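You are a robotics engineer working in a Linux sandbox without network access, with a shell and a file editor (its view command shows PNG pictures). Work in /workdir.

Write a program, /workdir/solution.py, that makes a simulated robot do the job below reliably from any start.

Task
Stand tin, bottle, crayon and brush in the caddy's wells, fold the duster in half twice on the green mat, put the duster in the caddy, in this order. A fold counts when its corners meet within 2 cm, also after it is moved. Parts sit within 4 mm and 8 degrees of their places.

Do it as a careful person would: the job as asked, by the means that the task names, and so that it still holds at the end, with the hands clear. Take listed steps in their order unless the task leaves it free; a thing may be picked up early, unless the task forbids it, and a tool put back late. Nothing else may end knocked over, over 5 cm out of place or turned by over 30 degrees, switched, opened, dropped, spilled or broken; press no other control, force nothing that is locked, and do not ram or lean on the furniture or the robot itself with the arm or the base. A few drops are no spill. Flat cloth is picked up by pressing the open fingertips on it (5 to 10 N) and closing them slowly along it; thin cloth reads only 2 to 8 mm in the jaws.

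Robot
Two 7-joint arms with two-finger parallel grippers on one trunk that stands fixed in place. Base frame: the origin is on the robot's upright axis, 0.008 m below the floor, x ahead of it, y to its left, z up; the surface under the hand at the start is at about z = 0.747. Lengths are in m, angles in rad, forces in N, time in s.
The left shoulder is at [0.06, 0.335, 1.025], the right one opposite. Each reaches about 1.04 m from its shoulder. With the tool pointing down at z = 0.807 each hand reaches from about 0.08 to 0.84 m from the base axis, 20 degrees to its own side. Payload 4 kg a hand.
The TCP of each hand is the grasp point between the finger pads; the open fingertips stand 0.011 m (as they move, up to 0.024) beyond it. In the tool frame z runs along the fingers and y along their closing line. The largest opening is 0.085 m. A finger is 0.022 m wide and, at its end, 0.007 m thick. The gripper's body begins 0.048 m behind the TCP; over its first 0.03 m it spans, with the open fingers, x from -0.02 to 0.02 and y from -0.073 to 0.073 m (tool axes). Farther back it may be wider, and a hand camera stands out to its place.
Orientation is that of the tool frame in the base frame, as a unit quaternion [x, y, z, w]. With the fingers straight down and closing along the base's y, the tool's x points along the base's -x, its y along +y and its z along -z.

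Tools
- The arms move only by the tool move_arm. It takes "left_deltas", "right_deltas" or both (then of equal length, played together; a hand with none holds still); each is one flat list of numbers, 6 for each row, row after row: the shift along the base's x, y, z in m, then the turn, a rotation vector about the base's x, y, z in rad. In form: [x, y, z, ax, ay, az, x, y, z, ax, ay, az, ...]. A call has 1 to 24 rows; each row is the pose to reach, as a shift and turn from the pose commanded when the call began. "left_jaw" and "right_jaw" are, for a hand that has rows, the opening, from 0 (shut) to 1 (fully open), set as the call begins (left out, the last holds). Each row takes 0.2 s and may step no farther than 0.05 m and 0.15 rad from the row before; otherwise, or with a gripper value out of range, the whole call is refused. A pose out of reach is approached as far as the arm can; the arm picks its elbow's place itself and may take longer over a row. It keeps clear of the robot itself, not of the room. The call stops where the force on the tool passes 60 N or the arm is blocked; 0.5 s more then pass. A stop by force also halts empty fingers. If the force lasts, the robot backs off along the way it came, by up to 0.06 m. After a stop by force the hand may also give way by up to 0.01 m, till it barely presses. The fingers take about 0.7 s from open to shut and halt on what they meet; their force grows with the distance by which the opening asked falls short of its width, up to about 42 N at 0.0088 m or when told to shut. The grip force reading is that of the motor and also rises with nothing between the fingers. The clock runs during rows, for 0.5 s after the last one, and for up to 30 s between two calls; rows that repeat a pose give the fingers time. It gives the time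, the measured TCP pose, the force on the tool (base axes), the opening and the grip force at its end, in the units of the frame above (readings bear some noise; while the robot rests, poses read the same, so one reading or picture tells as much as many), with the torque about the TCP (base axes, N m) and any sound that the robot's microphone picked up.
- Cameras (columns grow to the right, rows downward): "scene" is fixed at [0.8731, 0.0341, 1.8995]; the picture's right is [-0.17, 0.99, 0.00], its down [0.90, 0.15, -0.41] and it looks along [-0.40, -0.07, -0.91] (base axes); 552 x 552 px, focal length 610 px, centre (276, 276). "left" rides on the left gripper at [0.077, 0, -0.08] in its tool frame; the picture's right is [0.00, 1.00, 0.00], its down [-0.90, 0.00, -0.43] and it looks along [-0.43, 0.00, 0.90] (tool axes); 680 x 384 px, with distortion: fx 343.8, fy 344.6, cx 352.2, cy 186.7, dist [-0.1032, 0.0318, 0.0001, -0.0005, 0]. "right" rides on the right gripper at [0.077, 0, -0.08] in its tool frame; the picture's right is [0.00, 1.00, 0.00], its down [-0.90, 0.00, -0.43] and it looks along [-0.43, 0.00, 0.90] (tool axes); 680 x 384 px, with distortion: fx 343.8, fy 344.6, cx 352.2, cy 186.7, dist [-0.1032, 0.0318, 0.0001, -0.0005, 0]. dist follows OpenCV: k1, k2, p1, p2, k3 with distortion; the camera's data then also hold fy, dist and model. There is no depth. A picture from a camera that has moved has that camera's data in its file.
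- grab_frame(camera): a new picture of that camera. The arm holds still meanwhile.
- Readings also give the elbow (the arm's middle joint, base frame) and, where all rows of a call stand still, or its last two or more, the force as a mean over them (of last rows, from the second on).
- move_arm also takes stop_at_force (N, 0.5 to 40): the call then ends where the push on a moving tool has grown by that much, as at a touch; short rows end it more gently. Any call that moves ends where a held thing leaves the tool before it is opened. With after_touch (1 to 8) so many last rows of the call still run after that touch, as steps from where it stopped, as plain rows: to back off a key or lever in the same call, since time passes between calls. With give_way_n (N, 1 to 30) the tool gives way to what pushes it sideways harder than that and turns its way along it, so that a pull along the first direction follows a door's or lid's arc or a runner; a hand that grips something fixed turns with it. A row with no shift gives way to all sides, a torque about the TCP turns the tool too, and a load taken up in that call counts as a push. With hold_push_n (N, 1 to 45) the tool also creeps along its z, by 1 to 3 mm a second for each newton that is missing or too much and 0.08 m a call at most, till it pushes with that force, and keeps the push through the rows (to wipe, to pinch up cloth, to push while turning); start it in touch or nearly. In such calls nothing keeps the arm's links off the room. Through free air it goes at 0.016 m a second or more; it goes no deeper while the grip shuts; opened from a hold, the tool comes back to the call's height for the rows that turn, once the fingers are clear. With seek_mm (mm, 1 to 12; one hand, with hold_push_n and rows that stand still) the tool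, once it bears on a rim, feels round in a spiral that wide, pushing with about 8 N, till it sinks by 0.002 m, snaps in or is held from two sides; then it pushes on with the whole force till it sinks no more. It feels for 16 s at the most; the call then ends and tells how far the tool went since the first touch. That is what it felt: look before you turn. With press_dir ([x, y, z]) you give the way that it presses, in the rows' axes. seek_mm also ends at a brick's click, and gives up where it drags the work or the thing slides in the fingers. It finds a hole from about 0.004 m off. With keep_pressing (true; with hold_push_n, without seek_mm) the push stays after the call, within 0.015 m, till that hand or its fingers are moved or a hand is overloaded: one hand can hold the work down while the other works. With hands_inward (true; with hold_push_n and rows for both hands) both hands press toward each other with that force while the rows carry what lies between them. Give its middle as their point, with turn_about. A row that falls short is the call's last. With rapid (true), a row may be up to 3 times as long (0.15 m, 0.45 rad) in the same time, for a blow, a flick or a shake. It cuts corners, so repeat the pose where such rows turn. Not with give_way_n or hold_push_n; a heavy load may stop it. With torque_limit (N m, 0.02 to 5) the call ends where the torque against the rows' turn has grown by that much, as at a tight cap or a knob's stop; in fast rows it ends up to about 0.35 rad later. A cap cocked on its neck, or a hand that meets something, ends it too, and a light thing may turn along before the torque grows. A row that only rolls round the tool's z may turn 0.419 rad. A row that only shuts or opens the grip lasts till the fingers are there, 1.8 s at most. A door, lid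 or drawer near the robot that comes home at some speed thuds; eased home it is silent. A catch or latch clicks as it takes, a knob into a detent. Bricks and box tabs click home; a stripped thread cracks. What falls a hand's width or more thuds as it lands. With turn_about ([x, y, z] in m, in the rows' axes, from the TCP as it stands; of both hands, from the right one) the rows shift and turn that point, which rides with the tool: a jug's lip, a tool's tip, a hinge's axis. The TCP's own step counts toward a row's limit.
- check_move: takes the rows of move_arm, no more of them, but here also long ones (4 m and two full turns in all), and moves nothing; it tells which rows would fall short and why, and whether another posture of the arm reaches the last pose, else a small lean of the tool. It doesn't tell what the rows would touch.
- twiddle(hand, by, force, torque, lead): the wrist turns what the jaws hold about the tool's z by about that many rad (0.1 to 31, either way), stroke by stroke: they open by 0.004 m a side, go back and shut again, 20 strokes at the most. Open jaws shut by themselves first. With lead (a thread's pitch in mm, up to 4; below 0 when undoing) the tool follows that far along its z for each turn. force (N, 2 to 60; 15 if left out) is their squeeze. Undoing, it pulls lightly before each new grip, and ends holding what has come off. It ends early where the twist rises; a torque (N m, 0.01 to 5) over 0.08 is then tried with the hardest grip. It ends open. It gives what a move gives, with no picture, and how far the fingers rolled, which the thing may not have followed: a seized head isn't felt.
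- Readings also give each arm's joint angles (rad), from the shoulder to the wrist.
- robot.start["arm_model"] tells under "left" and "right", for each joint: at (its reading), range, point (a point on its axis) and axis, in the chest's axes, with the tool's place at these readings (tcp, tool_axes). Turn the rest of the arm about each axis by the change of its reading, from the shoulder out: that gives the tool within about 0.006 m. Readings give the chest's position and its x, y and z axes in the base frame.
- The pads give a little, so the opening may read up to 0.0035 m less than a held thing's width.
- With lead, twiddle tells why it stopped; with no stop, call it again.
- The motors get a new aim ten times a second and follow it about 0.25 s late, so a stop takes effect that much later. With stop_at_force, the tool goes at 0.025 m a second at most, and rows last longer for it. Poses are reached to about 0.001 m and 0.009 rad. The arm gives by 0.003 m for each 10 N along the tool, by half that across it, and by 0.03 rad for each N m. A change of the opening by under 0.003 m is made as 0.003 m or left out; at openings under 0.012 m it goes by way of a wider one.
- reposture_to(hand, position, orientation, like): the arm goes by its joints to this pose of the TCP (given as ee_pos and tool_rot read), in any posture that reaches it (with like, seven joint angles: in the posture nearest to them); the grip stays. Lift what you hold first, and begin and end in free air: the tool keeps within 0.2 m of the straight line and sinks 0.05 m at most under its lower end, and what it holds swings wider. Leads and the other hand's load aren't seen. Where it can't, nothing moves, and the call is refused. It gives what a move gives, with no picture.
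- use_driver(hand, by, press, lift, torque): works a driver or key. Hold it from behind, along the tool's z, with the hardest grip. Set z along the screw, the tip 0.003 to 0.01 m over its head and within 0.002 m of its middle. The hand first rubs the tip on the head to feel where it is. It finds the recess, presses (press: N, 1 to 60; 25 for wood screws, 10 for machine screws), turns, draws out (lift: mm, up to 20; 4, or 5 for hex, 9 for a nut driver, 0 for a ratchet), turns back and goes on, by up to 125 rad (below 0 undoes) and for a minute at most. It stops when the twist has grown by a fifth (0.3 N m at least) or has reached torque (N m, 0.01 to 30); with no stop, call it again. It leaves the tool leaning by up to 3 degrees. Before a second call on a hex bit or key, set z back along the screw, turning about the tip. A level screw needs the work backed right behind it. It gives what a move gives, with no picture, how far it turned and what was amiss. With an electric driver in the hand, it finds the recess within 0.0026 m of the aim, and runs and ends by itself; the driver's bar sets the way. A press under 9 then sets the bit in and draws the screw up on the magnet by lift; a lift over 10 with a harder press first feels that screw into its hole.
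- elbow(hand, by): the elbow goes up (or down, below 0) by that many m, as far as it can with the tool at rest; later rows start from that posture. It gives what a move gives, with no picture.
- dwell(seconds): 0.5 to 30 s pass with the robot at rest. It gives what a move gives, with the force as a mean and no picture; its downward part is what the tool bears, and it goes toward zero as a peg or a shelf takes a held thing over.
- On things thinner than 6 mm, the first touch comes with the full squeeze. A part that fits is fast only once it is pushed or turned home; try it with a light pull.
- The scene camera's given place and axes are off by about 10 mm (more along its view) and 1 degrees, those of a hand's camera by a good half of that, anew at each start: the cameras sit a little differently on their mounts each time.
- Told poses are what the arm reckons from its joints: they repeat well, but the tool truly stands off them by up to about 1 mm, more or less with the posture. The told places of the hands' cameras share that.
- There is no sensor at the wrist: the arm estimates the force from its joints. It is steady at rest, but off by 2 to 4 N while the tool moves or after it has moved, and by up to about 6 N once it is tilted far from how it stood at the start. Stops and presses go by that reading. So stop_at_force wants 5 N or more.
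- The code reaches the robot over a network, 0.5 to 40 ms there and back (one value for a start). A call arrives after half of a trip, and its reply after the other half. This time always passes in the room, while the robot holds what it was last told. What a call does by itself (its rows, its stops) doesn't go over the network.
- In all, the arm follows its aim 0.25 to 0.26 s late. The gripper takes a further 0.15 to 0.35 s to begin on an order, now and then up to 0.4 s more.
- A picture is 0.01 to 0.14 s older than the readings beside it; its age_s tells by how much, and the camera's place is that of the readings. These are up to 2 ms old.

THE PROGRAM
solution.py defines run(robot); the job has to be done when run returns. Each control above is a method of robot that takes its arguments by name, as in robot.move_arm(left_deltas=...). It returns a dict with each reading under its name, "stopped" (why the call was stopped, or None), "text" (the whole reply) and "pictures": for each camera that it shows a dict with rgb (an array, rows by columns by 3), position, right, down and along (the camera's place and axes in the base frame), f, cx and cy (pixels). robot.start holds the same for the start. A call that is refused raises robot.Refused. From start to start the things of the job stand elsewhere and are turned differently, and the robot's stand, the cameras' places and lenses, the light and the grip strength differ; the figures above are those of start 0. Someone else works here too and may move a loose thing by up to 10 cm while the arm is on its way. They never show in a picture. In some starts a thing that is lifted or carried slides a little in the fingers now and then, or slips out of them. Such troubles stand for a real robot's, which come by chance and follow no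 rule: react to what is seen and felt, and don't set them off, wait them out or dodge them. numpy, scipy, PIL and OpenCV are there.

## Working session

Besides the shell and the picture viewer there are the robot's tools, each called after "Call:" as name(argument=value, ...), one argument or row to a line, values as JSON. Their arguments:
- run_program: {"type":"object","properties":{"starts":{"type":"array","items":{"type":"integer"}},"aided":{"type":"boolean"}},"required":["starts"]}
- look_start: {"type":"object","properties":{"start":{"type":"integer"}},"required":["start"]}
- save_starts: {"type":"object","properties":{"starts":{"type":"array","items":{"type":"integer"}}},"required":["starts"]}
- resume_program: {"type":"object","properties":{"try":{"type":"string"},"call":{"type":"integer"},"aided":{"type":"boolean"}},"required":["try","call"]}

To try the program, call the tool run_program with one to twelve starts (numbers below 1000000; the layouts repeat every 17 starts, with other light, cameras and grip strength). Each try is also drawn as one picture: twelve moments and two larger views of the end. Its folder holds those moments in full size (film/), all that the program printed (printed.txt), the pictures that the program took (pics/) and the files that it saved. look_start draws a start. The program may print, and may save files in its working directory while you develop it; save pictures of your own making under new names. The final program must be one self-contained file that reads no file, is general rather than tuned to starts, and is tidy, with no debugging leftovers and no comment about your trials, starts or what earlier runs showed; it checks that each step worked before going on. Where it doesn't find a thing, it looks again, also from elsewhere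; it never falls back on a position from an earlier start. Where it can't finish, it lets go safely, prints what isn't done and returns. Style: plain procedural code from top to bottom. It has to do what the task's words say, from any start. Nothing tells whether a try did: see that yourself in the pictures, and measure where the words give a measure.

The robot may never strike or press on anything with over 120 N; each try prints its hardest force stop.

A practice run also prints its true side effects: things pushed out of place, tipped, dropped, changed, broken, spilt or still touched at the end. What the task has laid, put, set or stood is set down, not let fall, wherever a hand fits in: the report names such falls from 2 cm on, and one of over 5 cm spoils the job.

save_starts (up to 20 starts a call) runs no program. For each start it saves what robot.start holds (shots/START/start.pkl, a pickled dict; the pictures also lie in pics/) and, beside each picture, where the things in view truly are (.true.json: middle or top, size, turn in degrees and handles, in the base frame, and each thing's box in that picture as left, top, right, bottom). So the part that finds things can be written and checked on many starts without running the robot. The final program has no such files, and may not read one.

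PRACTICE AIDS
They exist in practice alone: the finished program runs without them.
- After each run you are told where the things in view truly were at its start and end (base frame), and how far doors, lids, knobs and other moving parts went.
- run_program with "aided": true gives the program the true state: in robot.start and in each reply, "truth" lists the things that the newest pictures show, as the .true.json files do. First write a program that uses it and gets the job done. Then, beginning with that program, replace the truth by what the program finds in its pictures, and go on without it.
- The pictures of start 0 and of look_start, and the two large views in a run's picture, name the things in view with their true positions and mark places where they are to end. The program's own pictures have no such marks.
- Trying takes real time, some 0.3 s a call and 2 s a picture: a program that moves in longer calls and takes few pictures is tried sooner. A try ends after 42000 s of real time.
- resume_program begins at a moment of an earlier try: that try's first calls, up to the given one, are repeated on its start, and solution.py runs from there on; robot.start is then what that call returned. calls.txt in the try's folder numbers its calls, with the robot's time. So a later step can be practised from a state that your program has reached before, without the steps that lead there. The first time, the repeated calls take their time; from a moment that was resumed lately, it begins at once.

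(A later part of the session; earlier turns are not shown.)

```bash
cd /workdir; cat dev/b_vision.py dev/e_sight.py
```

```text
# ---------------------------------------------------------------- pictures

def look(camera):
    """A new picture, with the pose of the hand that took it."""
    reply = S["robot"].grab_frame(camera=camera)
    view = dict(reply["pictures"][camera], camera=camera)
    view["hands"] = {hand: tool_pose(hand) + (opening(hand),) for hand in HANDS}
    keep(view, reply)  # DBG
    return view


def camera_pose(view):
    """The camera's place and axes (as rows), corrected for how it sits on its mount."""
    mount = S["mount"][view["camera"]]
    axes = np.array([view["right"], view["down"], view["along"]])
    return view["position"] + mount[:3] @ axes, turn(mount[3:]).T @ axes


def lens(view):
    matrix = np.array([[view["f"], 0, view["cx"] - 0.5], [0, view.get("fy", view["f"]), view["cy"] - 0.5], [0, 0, 1]])
    return matrix, np.array(view.get("dist", np.zeros(5)), float)


def project(view, points):
    place, axes = camera_pose(view)
    matrix, (k1, k2, p1, p2, k3) = lens(view)
    local = (np.asarray(points) - place) @ axes.T
    depth = np.maximum(local[..., 2], 0.005)
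    x, y = np.clip(local[..., 0] / depth, -3, 3), np.clip(local[..., 1] / depth, -3, 3)
    r = x * x + y * y
    bulge = 1 + r * (k1 + r * (k2 + r * k3))
    return np.stack([matrix[0, 2] + matrix[0, 0] * (x * bulge + 2 * p1 * x * y + p2 * (r + 2 * x * x)),
                     matrix[1, 2] + matrix[1, 1] * (y * bulge + 2 * p2 * x * y + p1 * (r + 2 * y * y))], -1)


def sample(image, pixels):
    """The image's values at these pixels, zero outside it."""
    grid = np.asarray(pixels, np.float32)
    flat = grid.reshape(-1, 2)
    padded = np.pad(flat, ((0, -len(flat) % 1024), (0, 0))).reshape(-1, 1024, 2)
    values = cv2.remap(np.asarray(image, np.float32), padded, None, cv2.INTER_LINEAR)
    return values.reshape((-1,) + image.shape[2:])[:len(flat)].reshape(grid.shape[:-1] + image.shape[2:])


def finger_parts(width):
    """The gripper as convex pieces, in tool axes."""
    tip, inner = tip_reach(width), width / 2
    levels = [(0.011, inner, inner + 0.008, tip), (0.011, inner, inner + 0.016, tip - 0.016), (0.012, inner, inner + 0.018, tip - 0.036)]
    links = [(0.015, inner, inner + 0.034, tip - 0.036), (0.02, inner, inner + 0.036, tip - 0.045), (0.02, 0.0, 0.073, -0.07), (0.02, 0.0, 0.073, -0.08)]
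    return [np.array([[sx * x, side * y, z] for x, y0, y1, z in part for sx in (-1, 1) for y in (y0, y1)])
            for side in (-1, 1) for part in (levels, links)]


def unhidden(view):
    """1 where no gripper stands in the way in this picture."""
    if "unhidden" not in view:
        hidden = np.zeros(view["rgb"].shape[:2], np.uint8)
        for hand, (place, axes, width) in view["hands"].items():
            parts = finger_parts(width)
            if hand != view["camera"]:
                parts += [np.array([[x, y, z] for x in (-0.045, 0.095) for y in (-0.05, 0.05) for z in (-0.07, -0.36)])]
            for part in parts:
                points = place + part @ axes.T
                if hand == view["camera"] or ((points - view["position"]) @ view["along"]).min() > 0.02:
                    cv2.fillConvexPoly(hidden, cv2.convexHull(project(view, points).astype(np.int32)), 1)
        view["unhidden"] = 1.0 - cv2.dilate(hidden, np.ones((9, 9))).astype(np.float32)
    return view["unhidden"]


def colours(view):
    """Masks of the colours that the mat and the things of the job have."""
    if "colours" not in view:
        rgb = cv2.GaussianBlur(view["rgb"].astype(np.float32) / 255, (0, 0), 0.7)
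        hue, sat, value = cv2.split(cv2.cvtColor(rgb, cv2.COLOR_RGB2HSV))
        hue = np.where(hue > 330, hue - 360, hue)
        green = (hue > 80) & (hue < 168) & (sat > 0.1)
        level = np.median(value[green]) if green.sum() > 2000 else 0.5
        view["colours"] = {
            "green": green & (value > 0.3 * level),
            "yellow": (hue > 41) & (hue < 72) & ((sat > 0.45) | (sat > 0.15) & (value > 1.3 * level)),
            "cloth": (hue > 38) & (hue < 70) & (sat > 0.15),
            "tan": np.where(value < 0.99, (hue > 29) & (hue < 46), (hue > 31) & (hue < 58)) & (sat > 0.28) & (value > 0.9 * level),
            "caddy": (hue > 10) & (hue < 33) & (sat > 0.25),
            "brown": (hue > 2) & (hue < 36) & (sat > 0.3) & (value < 1.2 * level),
            "orange": (hue > 5) & (hue < 28) & (sat > 0.35) & (value > 0.85 * level),
            "white": (sat < 0.22) & (value > 1.15 * level) & ~(green & (value < 1.5 * level)) | (sat < 0.1) & (value > 0.9 * level),
            "grey": (sat < 0.35) & ~green,
            "black": (value < 0.9 * level) & (sat < 0.42) & ~green | (value < 0.35 * level)}
        view["colours"]["metal"] = view["colours"]["white"] | view["colours"]["grey"] & (value > 0.8 * level)
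    return view["colours"]


def level_grid(centre, half, step, height):
    """A square of points at this height over the mat; rows run along x, columns along y."""
    offsets = np.arange(-half, half, step)
    x, y = np.meshgrid(centre[0] + offsets, centre[1] + offsets, indexing="ij")
    return np.stack([x, y, np.full_like(x, S["table"] + height)], -1)


def colour_map(views, colour, grid):
    """For each grid point, the share of the views that show it in this colour, and whether any shows it."""
    hits, seen = 0.0, 0.0
    for view in views:
        pixels = project(view, grid)
        hits = hits + sample(colours(view)[colour] * unhidden(view), pixels)
        seen = seen + sample(unhidden(view), pixels)
    return hits / np.maximum(seen, 0.5), seen > 0.5


def largest_patch(mask):
    labels, count = ndimage.label(mask)
    return labels == 1 + np.argmax(np.bincount(labels.ravel())[1:]) if count else np.zeros(mask.shape, bool)


def local(frame, points):
    """Base points in a level frame (x, y, yaw) that lies on the mat."""
    return (np.asarray(points) - at_height(frame, 0)) @ turn([0, 0, frame[2]])


def placed(frame, points):
    """Points of a level frame (x, y, yaw) in the base frame."""
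    return at_height(frame, 0) + np.asarray(points, float) @ turn([0, 0, frame[2]]).T


def find_edges(image, pixels, normals, reach, falling=False):
    """The clearest colour step within `reach` pixels along each normal, and its size."""
    offsets = np.arange(-reach - 1.5, reach + 1.51, 0.5)
    across = normals[:, None] * offsets[:, None]
    along = normals[:, None, ::-1] * [1, -1]
    profile = sum(sample(image, pixels[:, None] + across + k * along) for k in (-1, 0, 1)) / 3
    steps = profile[:, :-4] - profile[:, 4:]
    steps = steps if falling else np.linalg.norm(steps, axis=-1)
    offsets = offsets[2:-2]
    peaks = (steps[:, 1:-1] >= steps[:, :-2]) & (steps[:, 1:-1] >= steps[:, 2:])
    liking = np.sqrt(np.maximum(steps[:, 1:-1], 0)) * peaks * np.exp(-0.5 * (offsets[1:-1] / reach) ** 2)
    best, each = 1 + liking.argmax(1), np.arange(len(pixels))
    before, size, after = steps[each, best - 1], steps[each, best], steps[each, best + 1]
    fine = np.clip(0.25 * (after - before) / np.maximum(2 * size - before - after, 1e-3), -0.25, 0.25)
    return pixels + normals * (offsets[best] + fine)[:, None], size * (liking.max(1) > 0)


def picture_normals(view, points, tangents):
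    """Where the points fall in the picture, and the direction to the right of their tangents there."""
    pixels = project(view, points)
    return pixels, unit(project(view, points + 0.0005 * tangents) - pixels)[:, ::-1] * [-1, 1]


# ---------------------------------------------------------------- mat, caddy and cameras

def outline(half_x, half_y, radius, z, spacing):
    """Points and tangents anticlockwise round a rectangle whose corners are rounded with this radius."""
    points, tangents = [], []
    for quarter, (sx, sy) in enumerate([(1, 1), (-1, 1), (-1, -1), (1, -1)]):
        corner = np.array([sx * half_x, sy * half_y, z])
        count = int(np.ceil(radius * np.pi / 2 / spacing))
        for angle in (quarter + (np.arange(count) + 0.5) / max(count, 1)) * np.pi / 2:
            points.append(corner + radius * heading(angle))
            tangents.append(heading(angle + np.pi / 2))
        length = 2 * (half_y if quarter % 2 else half_x)
        count = int(length / spacing)
        for part in (np.arange(count) + 0.5) / max(count, 1):
            tangents.append(heading((quarter + 2) * np.pi / 2))
            points.append(corner + radius * heading((quarter + 1) * np.pi / 2) + part * length * tangents[-1])
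    return np.array(points), np.array(tangents)


def caddy_edges():
    """The edges of the caddy's top face, each with the face on the left of its tangent."""
    points, tangents = outline(*CADDY_HALF, 0, CADDY_TOP, 0.008)
    holes = [(TRAY, outline(TRAY_HALF, TRAY_HALF, 0, CADDY_TOP, 0.008))]
    holes += [([thing["well"], WELL_ROW, 0], outline(*thing["rim"], CADDY_TOP, 0.003)) for thing in THINGS.values()]
    return (np.vstack([points] + [rim[0] + centre for centre, rim in holes]),
            np.vstack([tangents] + [-rim[1] for _, rim in holes]))


def match_caddy(view, frame, search):
    """The caddy's edges in this picture, sought up to `search` pixels from where the frame puts them."""
    points, tangents = caddy_edges()
    pixels, normals = picture_normals(view, placed(frame, points), tangents @ turn([0, 0, frame[2]]).T)
    red = view["rgb"][..., 0].astype(np.float32)
    soft = cv2.GaussianBlur(red, (0, 0), 1.2)
    slopes = np.dstack(np.gradient(soft)[::-1]) * unhidden(view)[..., None]
    arms = pixels - np.median(pixels, 0)
    steps = np.arange(-search, search + 1, 2.0)
    shifts = np.stack(np.meshgrid(steps, steps), -1).reshape(-1, 1, 2)
    warps = [(0, 0)] if search < 15 else [(grow, twist) for grow in (-0.06, -0.03, 0, 0.03, 0.06) for twist in (-0.015, 0.015)]
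    best = -1.0
    for grow, twist in warps:
        warped = pixels + grow * arms + twist * arms[:, ::-1] * [-1, 1]
        scores = np.clip(-(sample(slopes, warped[::2] + shifts) * normals[::2]).sum(-1), 0, 6).sum(1)
        if scores.max() > best:
            best, guess = scores.max(), warped + shifts[scores.argmax()]
    x, y = np.clip(arms / 200, -3, 3).T
    one, zero = np.ones_like(x), np.zeros_like(x)
    flow = np.array([[one, zero, x, y, zero, zero, x * x, x * y], [zero, one, zero, zero, x, y, x * y, y * y]]).transpose(2, 0, 1)
    lever = (normals[:, :, None] * flow).sum(1)
    for reach in (5, 3, 2, 2):
        seen = (sample(unhidden(view), guess + 4 * normals) > 0.99) & (sample(unhidden(view), guess - 4 * normals) > 0.99)
        found, size = find_edges(red, guess, normals, reach, falling=True)
        errors = ((found - guess) * normals).sum(1)
        weights = seen * (size > 7) / (1 + (3 * errors / reach) ** 2)
        guess = guess + flow @ np.linalg.solve(lever.T @ (weights[:, None] * lever) + 0.1 * np.eye(8), lever.T @ (weights * errors))
    good = seen & (size > 7) & (np.abs(errors) < 1.0)
    return dict(view=view, points=points[good], pixels=found[good], normals=normals[good], share=good.sum() / max(seen.sum(), 60))


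def edge_errors(matches, frame):
    return np.concatenate([((project(m["view"], placed(frame, m["points"])) - m["pixels"]) * m["normals"]).sum(1) for m in matches])


def fit_caddy(view, frame, search):
    """The caddy's frame from its edges in this picture, and the share of them that was found."""
    match = match_caddy(view, frame, search)
    if len(match["points"]) > 20:
        frame = least_squares(lambda f: edge_errors([match], f), frame, loss="soft_l1", x_scale=0.005).x
    return frame, match["share"]


def calibrate(views, frame, felt=None):
    """Work out the cameras' mounts, the mat's height (unless it was felt) and the caddy's frame from these pictures of the caddy."""
    cameras = sorted({view["camera"] for view in views})

    def misfit(values, matches):
        S["table"] = felt or values[3]
        S["mount"].update(zip(cameras, values[4:].reshape(-1, 6)))
        return np.r_[edge_errors(matches, values), values[4:] / np.tile(np.repeat([0.005, 0.009], 3), len(cameras)) * 2]

    values = np.concatenate([frame, [S["table"]]] + [S["mount"][camera] for camera in cameras])
    for search in (36, 16, 4):
        matches = [match for match in (match_caddy(view, values, search) for view in views) if match["share"] > 0.6]
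        if len(matches) < 3:
            return None
        values = least_squares(misfit, values, args=(matches,), loss="soft_l1", f_scale=2.0, x_scale=0.005).x
        spread = np.median(np.abs(misfit(values, matches)))
    return values[:3] if spread < 0.6 and len(matches) >= len(views) - 1 else None


def rough_caddy(views):
    """The caddy's frame, but for a half turn, as that of a patch of its colour and size with green round it."""
    grid = level_grid(S["mat"], 0.6, 0.004, 0.02)
    on_mat = (np.abs(local(S["mat"], grid)[..., :2]) < MAT_HALF + 0.01).all(-1)
    wood = (colour_map(views, "caddy", grid)[0] * on_mat - colour_map(views, "green", grid)[0]).astype(np.float32)
    best = (0.0, None)
    for yaw in np.radians(np.arange(0, 180, 2)):
        out = (np.abs(local([0, 0, yaw], level_grid([0, 0], 0.22, 0.004, 0))[..., :2]) - CADDY_HALF).max(-1)
        pattern = (out < 0) * (0.3 + (out > -0.02)) - (out > 0.004) * (out < 0.024)
        scores = cv2.filter2D(wood, -1, (pattern / np.abs(pattern).sum()).astype(np.float32), borderType=cv2.BORDER_CONSTANT)
        if scores.max() > max(best[0], 0.3):
            best = (scores.max(), np.r_[grid.reshape(-1, 3)[scores.argmax(), :2], yaw])
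    return best[1]


def find_caddy(view):
    """The caddy's frame from a picture that shows it whole, or None."""
    rough = rough_caddy([view])
    if rough is None:
        return None
    frame, share = max((fit_caddy(view, rough + [0, 0, half_turn], 20) for half_turn in (0, np.pi)), key=lambda fit: fit[1])
    return frame if share > 0.5 else None


def find_mat(views):
    """The mat's frame, from its near and its left edge: x points away from the robot."""
    grid = level_grid([0.6, 0.0], 0.9, 0.004, 0.0)
    share, seen = colour_map(views, "green", grid)
    patch = ndimage.binary_fill_holes(largest_patch(ndimage.binary_opening(share > 0.4, np.ones((4, 4)))))
    if patch.sum() < 10000:
        return None
    border = grid[patch & ndimage.binary_dilation(seen & ~patch)]

    def straightness(yaw):
        return sum((np.histogram(line, np.arange(-1.3, 1.3, 0.008))[0] ** 2.0).sum() for line in local([0, 0, yaw], border).T[:2])

    yaw = max(np.radians(np.arange(-44.75, 45, 0.5)), key=straightness)
    spread = local([0, 0, yaw], grid[patch])
    middle = placed([0, 0, yaw], [np.percentile(spread[:, 0], 0.2) + MAT_HALF[0], np.percentile(spread[:, 1], 99.8) - MAT_HALF[1], 0])
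    return np.array([middle[0], middle[1], yaw])


# ---------------------------------------------------------------- seeing the duster

def workplace(near):
    """The frame of a square as large as the duster that lies on the mat, clear of the caddy and close to this place."""
    rim = local(S["mat"], placed(S["caddy"], outline(*CADDY_HALF, 0, 0, 0.01)[0]))
    ahead, aside, _ = local(S["mat"], near)
    ahead = max(ahead, -MAT_HALF[0] + 0.055 + SIDE / 2)
    aside = np.clip(aside, rim[:, 1].max() + 0.06 + SIDE / 2, MAT_HALF[1] - 0.04 - SIDE / 2)
    return np.r_[placed(S["mat"], [ahead, aside, 0])[:2], S["mat"][2]]


def duster_outline(views, centre, half):
    """The duster's outline as points 2 mm apart, anticlockwise, and for each whether the mat shows beside it."""
    grid = level_grid(centre, half, 0.001, 0.001)
    cloth, seen = True, False
    for view in views:
        pixels = project(view, grid)
        shows = sample(unhidden(view), pixels) > 0.99
        cloth, seen = cloth & ((sample(colours(view)["cloth"], pixels) > 0.6) | ~shows), seen | shows
    seen &= (np.abs(local(S["mat"], grid)[..., :2]) < MAT_HALF - 0.004).all(-1) | (ground(grid) > 0)
    patch = largest_patch(cv2.morphologyEx((cloth & seen).astype(np.uint8), cv2.MORPH_OPEN, np.ones((3, 3))))
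    if patch.sum() < 800:
        return np.zeros((0, 3)), np.zeros(0, bool)
    column, row = max(cv2.findContours(patch.astype(np.uint8), cv2.RETR_EXTERNAL, cv2.CHAIN_APPROX_NONE)[0], key=len)[:, 0].T
    line = ndimage.gaussian_filter1d(grid[row, column], 1.5, axis=0, mode="wrap")
    run = np.cumsum(np.linalg.norm(line - np.roll(line, 1, 0), axis=1))
    picks = np.searchsorted(run, np.arange(0, run[-1], 0.002))
    return line[picks], cv2.erode(seen.astype(np.uint8), np.ones((5, 5)), borderValue=0)[row, column][picks] > 0


def fit_line(points):
    """A point on the line through these points, its direction along them and how far they stray from it."""
    middle = points.mean(0)
    along = np.linalg.svd(points - middle, full_matrices=False)[2][0]
    along = along * np.sign(along @ (points[-1] - points[0]))
    return middle, along, np.cross(points - middle, along)[:, 2].std()


def find_corners(views, line, clear):
    """The pointed places of an outline, each with its tip, its two sides and how much it looks like a flat corner (0 to 1)."""
    if len(line) < 50:
        return []
    back, ahead = unit(np.roll(line, 12, 0) - line), unit(np.roll(line, -12, 0) - line)
    angles = np.arctan2(np.cross(ahead, back)[:, 2], (ahead * back).sum(1)) % (2 * np.pi)
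    corners = []
    for i in np.flatnonzero((angles < 2.45) & (angles == ndimage.minimum_filter1d(angles, 21, mode="wrap")) & clear):
        arms = [np.take(line, i + way * np.arange(3, min(160, len(line) // 2)), axis=0, mode="wrap") for way in (1, -1)]
        (first, along, stray), (second, other, other_stray) = [fit_line(arm[:17]) for arm in arms]
        angle = np.arctan2(np.cross(along, other)[2], along @ other)
        tip = first + along * np.cross(second - first, other)[2] / max(np.sin(angle), 0.1)
        blunt = np.linalg.norm(tip - line[i])
        tip = tip if blunt < 0.008 else line[i]
        lengths = [next((0.002 * n for n in range(10, len(arm), 3) if fit_line(arm[:n])[2] > 0.0007 + 0.000012 * n), 0.002 * len(arm)) for arm in arms]
        wedge = tip + np.array([a * along + b * other for a in np.arange(0.005, 0.055, 0.0025) for b in np.arange(0.005, 0.06 - a, 0.0025)])
        shades = [sample(cv2.GaussianBlur(contrast_image(view), (0, 0), 1.0), project(view, wedge)) for view in views
                  if sample(unhidden(view), project(view, wedge)).min() > 0.99]
        uneven = np.mean([np.linalg.norm(shade.std(0)) for shade in shades]) if shades else 3.0
        height = max(end_height(views, tip, -unit(3 * a + b)) for a, b in ((along, other), (other, along)))
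        doubt = np.sum(np.square([(angle - np.pi / 2) / 0.15, max(stray, other_stray) / 0.0012, blunt / 0.008, uneven / 4, height / 0.007]))
        corners.append(dict(tip=tip, index=i, sides=(along, other), lengths=lengths, angle=angle, inward=unit(along + other), rating=1 / (1 + doubt),
                            pointed=1.05 < angle < 1.85 and blunt < 0.006))
        corners[-1]["info"] = (np.degrees(angle), 1000 * max(stray, other_stray), 1000 * blunt, uneven, 1000 * height)  # DBG
    return corners


def straight_edges(sight):
    """The long straight stretches of the outline, as (first end, second end) anticlockwise."""
    line = sight["line"]
    for first in range(0, len(line), 3):
        for count in range(min(164, len(line) // 2), 84, -4):
            picks = (first + np.arange(count)) % len(line)
            middle, along, _ = fit_line(line[picks])
            if np.abs(np.cross(line[picks] - middle, along)[:, 2]).max() < 0.006 and sight["clear"][picks].all():
                yield tuple(middle + along * ((line[end] - middle) @ along) for end in picks[[0, -1]])
                break


def end_height(views, end, out):
    """How high the duster stands where it ends along `out`, from how differently the two cameras see that end."""
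    grid = level_grid(end, 0.04, 0.0005, 0.001)
    reaches, slopes = [], []
    for view in views:
        camera = camera_pose(view)[0]
        patch = largest_patch(sample(colours(view)["cloth"], project(view, grid)) > 0.6)
        reaches.append((grid[patch] @ out).max(initial=end @ out))
        slopes.append((end - camera) @ out / (camera[2] - S["table"]))
    return (reaches[0] - reaches[-1]) * (slopes[0] - slopes[-1]) / max((slopes[0] - slopes[-1]) ** 2, 0.1)


def read_duster(views, centre, half):
    line, clear = duster_outline(views, centre, half)
    area = np.cross(line, np.roll(line, -1, 0))[:, 2].sum() / 2
    sight = dict(views=views, line=line, clear=clear, area=area, corners=find_corners(views, line, clear))
    sketch(sight, centre, half)  # DBG
    return sight


def overlook(hand, centre):
    """The pose from which the hand's camera looks down on this place from the hand's own side."""
    yaw = S["work"][2] - SENSE[hand] * np.pi / 2
    place = at_height(centre, 0.35) + 0.14 * heading(yaw)
    return place, reaching(hand, place, tool_axes(yaw))


def see_duster(centre):
    """Look down on the duster from both sides, with both hands empty."""
    for _ in range(3):
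        travel_both({hand: overlook(hand, centre) for hand in HANDS}, JAW)
        sight = read_duster([look(hand) for hand in HANDS], centre, 0.36)
        if sight["area"] > 0.008 and np.linalg.norm((sight["line"].mean(0) - centre)[:2]) < 0.13:
            S["heap"] = np.zeros((0, 3))
            return sight
        if sight["area"] <= 0.008:
            note_duster(survey("left"))
        centre = (sight["line"] if sight["area"] > 0.008 else np.vstack([S["heap"], centre])).mean(0)
    raise RuntimeError("the duster was not found")
```

```bash
cd /workdir; cat dev/f_cloth.py dev/g_spread.py
```

```text
# ---------------------------------------------------------------- handling cloth

def tip_pose(spot, height, axes, width=0.0):
    """The tool pose whose fingertips are over the spot, their lowest edge at this height."""
    dip = np.abs(axes[2, :2]) @ [0.011, 0.007 + width / 2]
    return at_height(spot, height + dip) - tip_reach(width) * axes[:, 2], axes


def reaching_pose(hand, spot, height, axes, width=0.0):
    """As tip_pose, the tool leaning as far as the arm needs."""
    leaned = [outward(hand, spot, lean) @ axes for lean in sorted(np.arange(-10, 20) * 0.05, key=abs)]
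    poses = [tip_pose(spot, height, each, width) for each in leaned]
    return next((pose for pose in poses if in_reach(hand, *pose) and in_reach(hand, pose[0] + 0.03 * UP, pose[1])), poses[0])


def standing(hands, by=0.0):
    return {hand: [(tool_pose(hand)[0] + by, tool_pose(hand)[1])] for hand in hands}


def hands_for(first, second):
    """The hands that reach these two places without crossing."""
    return HANDS if bearing(first + [0.2, 0, 0]) > bearing(second + [0.2, 0, 0]) else HANDS[::-1]


def level_pose(hand, spot, height, yaw):
    """A tool pose with this yaw that has both fingertips equally high over the spot, or None."""
    poses = [tip_pose(spot, height, tool_axes(yaw, lean)) for lean in sorted(np.arange(-12, 13) * 0.05, key=abs)]
    return next((pose for pose in poses if in_reach(hand, *pose) and in_reach(hand, pose[0] + 0.04 * UP, pose[1])), None)


def pinch_axes(hand, spot, ridge, spin=0.0, either_way=True):
    """Tool axes that pinch a ridge with this bearing at the spot, with wrist room to turn it by `spin`; or None."""
    points, choices = obstacles(None), []
    for yaw in [ridge, ridge + np.pi][:1 + either_way]:
        twist = wrap(yaw - bearing(spot - SHOULDER[hand]))
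        twist = max(abs(twist), abs(twist + spin))
        pose = level_pose(hand, spot, 0.0, yaw)
        if pose and clearance(*pose, PINCH + 0.012, points) > 0.003:
            choices.append((0.1 * twist + 3 * max(twist - 2.2, 0) + 0.2 * SENSE[hand] * pose[1][1, 0], pose[1]))
    return min(choices, key=lambda choice: choice[0], default=(0, None))[1]


def fingertips(hand):
    place, axes = tool_pose(hand)
    return place + tip_reach(0) * axes[:, 2]


def holds_cloth(hand):
    return 0.0012 < opening(hand) < 0.02


def pinch(grips):
    """Press the open fingertips down at each hand's (spot, axes), close them along the cloth and lift a little.

    A hand that comes up empty tries again with a wider opening. Tells whether all hold the cloth."""
    empty = grips
    for width in PINCH + 0.006 * np.arange(3):
        for height, speed in ((0.03, 0.15), (0.0045, 0.05)):
            if not move(speed=speed, jaws=dict.fromkeys(empty, width),
                        **{hand: [tip_pose(spot, height + 2 * ground(spot), axes, width)] for hand, (spot, axes) in empty.items()}):
                return False
        places = {hand: tool_pose(hand)[0] for hand in empty}
        for step in [width] + list(np.arange(width - 0.008, 0.012, -0.008)) + [0.0]:
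            move(wait=5 if step in (width, 0.0) else 1, jaws=dict.fromkeys(empty, step), **dict(PRESS, hold_push_n=10),
                 **{hand: [(np.r_[places[hand][:2], tool_pose(hand)[0][2]], grips[hand][1])] for hand in empty})
        move(speed=0.05, wait=1, **standing(empty, 0.018 * UP))
        print('   pinched', mm(width), {hand: (grips[hand][0][:2].round(3).tolist(), opening(hand)) for hand in empty})  # DBG
        empty = {hand: grip for hand, grip in grips.items() if not holds_cloth(hand)}
        if not empty:
            return True
    return False


def nip_corner(hand, tip, out, along, depth=0.026):
    """Hold the cloth down with one fingertip, this deep inside a corner, and sweep the corner's tip against it with the other."""
    def pose(width, height):
        axes = turn(0.0025 / (width + 0.007) * np.cross(UP, out)) @ tool_axes(bearing(along))
        return tip_pose(tip + (width / 2 - depth) * out, height, axes, width)

    width = depth + 0.01
    if not (travel(hand, *pose(width, 0.025), width) and go(hand, *pose(width, 0.004), speed=0.05)):
        return False
    move(wait=5, **PRESS, **standing([hand]))
    for step in list(np.arange(width - 0.006, 0.008, -0.006)) + [0.0]:
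        place, axes = pose(max(step, 0.006), 0)
        go(hand, np.r_[place[:2], tool_pose(hand)[0][2]], axes, step, wait=1 if step else 5, **PRESS)
    return holds_cloth(hand)


def release(hands, stroke=np.zeros(3)):
    """Open the fingers a little, stroke the ridge that they held down along `stroke`, and lift them off the cloth."""
    move(jaws=dict.fromkeys(hands, 0.016), wait=4, **standing(hands, 0.003 * UP))
    move(speed=0.08, **{hand: [reaching_pose(hand, fingertips(hand) + part * stroke, height, tool_pose(hand)[1], 0.016)
                               for part, height in ((0.3, 0.008), (1, 0.008), (1, 0.05))] for hand in hands})


def unpinch(hands):
    """Press the pinched cloth down and open the fingers along it, which draws the pinched ridge flat."""
    poses = {hand: level_pose(hand, fingertips(hand), 0.005, split_turn(tool_pose(hand)[1])[0]) for hand in hands}
    if S.get('v', {}).get('press') and all(poses.values()) and move(speed=0.05, **{hand: [pose] for hand, pose in poses.items()}):
        move(wait=3, **PRESS, **standing(hands))
        move(wait=4, jaws=dict.fromkeys(hands, PINCH), **PRESS, **standing(hands))
    else:
        move(wait=4, jaws=dict.fromkeys(hands, 0.024), **standing(hands, 0.004 * UP))
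    move(speed=0.08, **{hand: [(place + 0.035 * UP - 0.06 * axes[:, 2] * [1, 1, 0], axes)] for hand in hands for place, axes in [tool_pose(hand)]})


def take_cloth(ridges, spin, either_way=True):
    """Pinch up a ridge at each hand's (spot, bearing), with wrist room to turn it by `spin`. Tells whether the hands hold it."""
    grips = {hand: (spot, pinch_axes(hand, spot, ridge, spin, either_way)) for hand, (spot, ridge) in ridges.items()}
    if any(axes is None for _, axes in grips.values()):
        print('   no axes', ridges)  # DBG
        return False
    poses = {hand: reaching_pose(hand, spot, 0.11, axes) for hand, (spot, axes) in grips.items()}
    if len(poses) > 1:
        travel_both(poses, PINCH)
    for hand, pose in poses.items():
        if not is_at(hand, *pose) and not travel(hand, *pose, PINCH):
            return False
    return pinch(grips)


def carry_cloth(hands, steps, slack=0.0, **options):
    """Carry the held cloth through steps of (middle of the grips, height, turn from now, swing). Tells whether the hands held."""
    middle = np.mean([fingertips(hand) for hand in hands], 0)
    paths = {hand: [] for hand in hands}
    for hand in hands:
        for centre, height, spin, swing in steps:
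            arm = turn(spin * UP) @ (fingertips(hand) - middle) * [1, 1, 0]
            axes = turn(swing * np.ones(3)) @ tool_axes(split_turn(tool_pose(hand)[1])[0] + spin)
            paths[hand].append(reaching_pose(hand, centre + arm - slack / 2 * unit(arm), height, axes))
    return move(**paths, **options) and all(map(holds_cloth, hands))


def hang_up(hands, spin, place, height, slack=0.0):
    """Lift the pinched cloth to this height over the place, turning it by `spin`. Tells whether the hands held."""
    middle = np.mean([fingertips(hand) for hand in hands], 0)
    steps = [(middle + part * (place - middle), height, part * spin, 0.0) for part in np.linspace(0, 1, 5)]
    return carry_cloth(hands, steps, slack, speed=0.14, wait=4)


def lay_out(hands, spin, end, direction, length, doubt=0.02, roll=0.0, floor=0.0, slack=0.0, over=0.0):
    """Lift the pinched cloth `over` higher than it needs to hang free, turn it by `spin`, and draw it down along `direction`.

    It hangs by `length`, or by up to `doubt` less. The middle of the grips comes down at `end`, with the fingertips
    pointing back by `roll`. Tells whether they held."""
    touch, low = length + 0.05 + doubt / 2, length + 0.02 - doubt
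    drops = [(end - back * direction, floor + height, 0.0, rolled * roll * np.cross(UP, direction)) for back, height, rolled in (
        (touch + 0.02, length + 0.025, 0), (touch, length + 0.005, 0), (low, low - 0.02, 0),
        (low / 2, low / 2, 0.5), (0.015, 0.025, 0.9), (0, 0.01, 1))]
    return hang_up(hands, spin, drops[0][0], drops[0][1] + over, slack) and carry_cloth(hands, drops, speed=0.1, wait=1)


def touch_pose(hand, spot, height):
    """The tool pose that has the shut fingertips at this height over the spot, with the camera on the hand's own side."""
    return reaching_pose(hand, spot, height, tool_axes(S["work"][2] - SENSE[hand] * np.pi / 2))


def drag(ways):
    """Press the shut fingertips on the cloth and draw it over the mat; `ways` has a start and an end for each hand."""
    starts = {hand: [touch_pose(hand, way[0], height) for height in (0.05, 0.02, 0.01, 0.004)] for hand, way in ways.items()}
    if move(speed=0.15, jaws=dict.fromkeys(ways, 0.0), **starts):
        move(wait=3, **PRESS, **standing(ways))
        move(speed=0.06, **PRESS, **{hand: [touch_pose(hand, way[1], 0.0015)] for hand, way in ways.items()})
    move(speed=0.12, **standing(ways, 0.045 * UP))


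# ---------------------------------------------------------------- spreading the duster

def see_closely(hand, spot):
    """The duster's outline round a spot, from above it."""
    yaw = S["work"][2] - SENSE[hand] * np.pi / 2
    travel(hand, *touch_pose(hand, spot - 0.02 * heading(yaw), 0.16), JAW)
    return read_duster([look(hand)], spot, 0.14)


def corner_toward(sight, out):
    """The corner at which the outline reaches farthest along `out`, or None where it ends blunt."""
    farthest = (sight["line"] @ out).max(initial=-1)
    pointed = [corner for corner in sight["corners"] if corner["pointed"] and corner["tip"] @ out > farthest - 0.008 and corner["inward"] @ out < -0.85]
    return max(pointed, key=lambda corner: corner["rating"], default=None)


def hang_by_corner(corner):
    """Lift the duster by a corner and lay it across the workplace, so that the opposite corner trails. Gives that corner, or None."""
    direction, end = heading(S["work"][2] + 0.7), placed(S["work"], [0.22, 0.16, 0])
    park("right")
    ridge, length = bearing(-corner["inward"]), np.sqrt(2) * SIDE - INSET - 0.012
    spin = wrap(bearing(direction) - ridge)
    if not take_cloth({"left": (corner["tip"] + INSET * corner["inward"], ridge)}, spin):
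        return None
    spin = np.clip(wrist_yaw("left") + spin, -2.8, 1.5) - wrist_yaw("left")
    for _ in range(3):
        if not lay_out(["left"], spin, end, direction, length, doubt=0.08, over=0.04):
            return None
        sight = see_closely("right", end - (length - 0.04) * direction)
        tails = [each for each in sight["corners"] if each["pointed"] and each["rating"] > 0.08
                 and np.linalg.norm(each["tip"] - end) > length - (0.09 if each["rating"] > 0.25 else 0.035)]
        print('   kite', [mm([np.linalg.norm(each["tip"] - end), each["rating"], *each["lengths"]]).tolist() for each in tails])  # DBG
        if tails or np.linalg.norm(sight["line"] - end, axis=1).max(initial=0) < length - 0.09:
            return max(tails, key=lambda each: each["rating"], default=None)
        park("right")
        spin = 1.4 if wrist_yaw("left") < 0 else -2.0
    return None


def stretch(opposite):
    """With one corner in the left hand, take the hem by the opposite corner and lay the duster down between them."""
    work = S["work"]
    side = int(opposite["lengths"][0] < min(0.09, opposite["lengths"][1]))
    hem = opposite["sides"][side]
    across = unit(opposite["inward"] - (opposite["inward"] @ hem) * hem)
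    spot = opposite["tip"] + np.clip(opposite["lengths"][side] - 0.01, 0.05, 0.08) * hem + 0.022 * across
    spin = wrap(work[2] + np.pi / 2 - bearing(fingertips("left") - spot))
    if take_cloth({"right": (spot, bearing(hem))}, spin):
        lay_out(HANDS, spin, placed(work, [0.14, 0.03, 0]), heading(work[2]), 0.74 * SIDE, doubt=0.06, slack=0.014, over=0.06)


def likely_hems(sight, used):
    """The duster's straight edges, first those that most look like a whole hem; the one that faces `used` is where it was last held.

    Each is given as its direction and two ridges to take it by: along the middle of a corner, else just inside the edge."""
    hems = []
    for ends in straight_edges(sight):
        along, ridges = unit(ends[1] - ends[0]), []
        out = np.cross(along, UP)
        likeness = np.linalg.norm(ends[1] - ends[0]) - 0.15 * (out @ used > 0.9)
        for end, inward in zip(ends, (along, -along)):
            corner = max((each for each in sight["corners"] if np.linalg.norm(each["tip"] - end) < 0.015),
                         key=lambda each: each["rating"], default=dict(rating=0.0))
            likeness += 0.15 * np.sqrt(corner["rating"])
            if corner["rating"] > 0.15:
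                ridges.append((corner["tip"] + INSET * corner["inward"], bearing(-corner["inward"])))
            else:
                ridges.append((end + 0.045 * inward - 0.028 * out, bearing(along)))
        hems.append((likeness, along, ridges))
    hems.sort(key=lambda hem: -hem[0])
    return [hem[1:] for hem in hems if hem[0] > 0.28 and np.linalg.norm(hem[2][0][0] - hem[2][1][0]) > 0.15]


def hem_grips(hem):
    """The ridges by which each hand takes this hem, the spin that lays it across the robot and the way it then faces; or None."""
    along, (first, second) = hem
    ridges = dict(zip(hands_for(first[0], second[0]), (first, second)))
    spin = wrap(S["work"][2] + np.pi / 2 - bearing(ridges["left"][0] - ridges["right"][0]))
    if all(not ground(ridge[0]) and pinch_axes(hand, *ridge, spin) is not None for hand, ridge in ridges.items()):
        return ridges, spin, turn(spin * UP) @ np.cross(along, UP)
    return None


def fetch_duster(sight):
    """Lift the duster by any place at which the fingers have room, and lay it on the workplace."""
    spots = level_grid(sight["line"].mean(0), 0.2, 0.015, 0).reshape(-1, 3)
    border = sight["line"][:, :2].astype(np.float32)
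    inside = np.array([cv2.pointPolygonTest(border, (float(x), float(y)), True) for x, y, _ in spots])
    for spot in spots[np.argsort(-inside)[:np.sum(inside > 0.012)]]:
        for hand in sorted(HANDS, key=lambda each: np.linalg.norm(spot - SHOULDER[each])):
            for ridge in bearing(spot - SHOULDER[hand]) + np.array([0, 0.8, -0.8]):
                if ground(spot) < CADDY_TOP and pinch_axes(hand, spot, ridge) is not None:
                    print('   fetch', hand)  # DBG
                    park(other_hand(hand))
                    if take_cloth({hand: (spot, ridge)}, 0.0):
                        direction = heading(S["work"][2] + 0.8)
                        lay_out([hand], 0.0, at_height(S["work"], 0) + 0.19 * direction, direction, 0.28, doubt=0.06, over=0.14)
                    return


def lay_anew(sight, used, idle):
    """Hang the duster up and lay it out again: by a hem if one shows, else by two opposite corners, else by any place.

    `idle` counts the layings that have not opened it further. Gives the way the held edge faces."""
    work = S["work"]
    plan = next(filter(None, map(hem_grips, likely_hems(sight, used))), None)
    corners = [each for each in sight["corners"] if not ground(each["tip"])
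               and pinch_axes("left", each["tip"] + INSET * each["inward"], bearing(each["inward"])) is not None]
    if plan and idle % 3 < 2:
        ridges, spin, used = plan
        print('   by hem')  # DBG
        if take_cloth(ridges, spin):
            lay_out(HANDS, spin, placed(work, [0.028, 0, 0]) + 0.16 * used, used, SIDE - 0.03, doubt=0.08, slack=0.01, over=0.06)
    elif corners and idle % 6 < 5:
        opposite = hang_by_corner(max(corners, key=lambda corner: np.sqrt(corner["rating"]) - corner["tip"] @ used))
        used = heading(work[2] + (0.0 if opposite else 0.8))
        if opposite:
            stretch(opposite)
    else:
        fetch_duster(sight)
        used = heading(work[2] + 0.8)
    put_down()
    return used


def put_down():
    """Lay down what the hands still hold of the duster, let go, and draw the fingers out of it."""
    for hand in HANDS:
        if not holds_cloth(hand) and fingertips(hand)[2] < S["table"] + 0.06:
            shift(hand, 0.01 * UP - 0.07 * tool_pose(hand)[1][:, 2] * [1, 1, 0], speed=0.08)
    holding = [hand for hand in HANDS if holds_cloth(hand)]
    if not holding:
        return
    if len(holding) == 1:
        park(other_hand(holding[0]))
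    height = max(fingertips(hand)[2] - S["table"] for hand in holding)
    middle = np.mean([fingertips(hand) for hand in holding], 0)
    if height > 0.11 or ground(middle):
        way = heading(S["work"][2]) * (0.45 if local(S["work"], middle)[0] < 0 else -0.45)
        height, centre = max(height, 0.3), at_height(S["work"], 0)
        carry_cloth(holding, [(middle, height, 0, 0), (centre - height * way, height, 0, 0), (centre + height * way, 0.012, 0, 0)], speed=0.12)
    elif height > 0.02:
        move(speed=0.08, **{hand: [reaching_pose(hand, fingertips(hand), 0.01, tool_pose(hand)[1])] for hand in holding})
    unpinch(holding)


def diagonals(sight):
    """The four directions in which the corners of a nearly open duster should point, anticlockwise."""
    angle = np.radians(cv2.minAreaRect((1000 * sight["line"][:, :2]).astype(np.float32))[2])
    return [heading(angle + np.pi / 4 + quarter * np.pi / 2) for quarter in range(4)]


def dog_ear(sight, out):
    """For the corner of the nearly open duster that should point along `out`: where it is folded, how deep, and the way it unfolds."""
    line = sight["line"]
    line = line[np.linalg.norm(line - line[np.argmax(line @ out)], axis=1) < 0.12]
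    frame = [0, 0, bearing(out) - np.pi / 4]
    square = placed(frame, local(frame, line).max(0))
    gaps = np.linalg.norm(line - square, axis=1)
    near = line[gaps < gaps.min() + 0.004].mean(0)
    return near, gaps.min(), unit((square - near) * [1, 1, 0] + 0.01 * out)


def pull_flat(ways):
    """Draw two opposite corners apart, each from a start to an end."""
    ways = dict(zip(hands_for(ways[0][0], ways[1][0]), ways))
    travel_both({hand: touch_pose(hand, ways[hand][0], 0.12) for hand in HANDS}, 0.0)
    drag(ways)


def spread_duster(centre, anew):
    """Get the duster to lie open and flat on the mat; with `anew` it is laid out at least once. Gives its corners, anticlockwise."""
    used, largest, idle, pulls, misses = np.zeros(3), 0.0, 0, 0, 0
    rim = placed(S["caddy"], outline(*CADDY_HALF, 0, 0, 0.01)[0])
    for round_ in range(ROUNDS):
        if S["now"]["time"] > S.get('limit', 1e9): break  # DBG
        sight = see_duster(centre)
        centre, outs, share = sight["line"].mean(0), diagonals(sight), sight["area"] / SIDE ** 2
        corners = [corner_toward(sight, out) for out in outs]
        ears = [dog_ear(sight, out) for out in outs]
        tips = np.array([corner["tip"] if corner else near + depth * out for corner, (near, depth, out) in zip(corners, ears)])
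        folded = [0.0 if corner else ear[1] for corner, ear in zip(corners, ears)]
        sides = np.linalg.norm(tips - np.roll(tips, 1, 0), axis=1)
        spans = np.linalg.norm(tips[:2] - tips[2:], axis=1)
        lenience = 0.002 * min(misses, 6)
        free = sight["clear"].all() and np.linalg.norm(sight["line"][:, None] - rim, axis=-1).min() > 0.03
        nearly = free and not anew and share > 0.82 and max(folded) < 0.012 + lenience
        print('ROUND', round_, S["now"]["time"], 'area %.2f' % share, ''.join(str(int(bool(c))) for c in corners), 'h', mm([end_height(sight["views"], ear[0], out) for ear, out in zip(ears, outs)]), 'depth', mm([e[1] for e in ears]), mm(sides), mm(spans), free, kinks() if share > .8 else '')  # DBG
        if nearly and share > 0.96 - 4 * lenience and sides.min() > SIDE - 0.008 - lenience and np.ptp(spans) < 0.008 + lenience:
            return tips
        if nearly and pulls < 2:
            ways = [(tip - (0.021 + depth) * out, tips.mean(0) + (SIDE / np.sqrt(2) - 0.019 - depth) * out)
                    for tip, depth, out in zip(tips, folded, outs)]
            for first in np.argsort(spans):
                pull_flat(ways[first::2])
            pulls, misses = pulls + 1, misses + pulls
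        else:
            idle, largest = (0, share) if share > min(largest + 0.03, 0.8) else (idle + 1, share if idle % 3 == 2 else largest)
            used = lay_anew(sight, used, idle)
            centre, anew, pulls, misses = at_height(S["work"], 0), False, 0, misses + (share > 0.88)
    raise RuntimeError("the duster would not lie flat")
```

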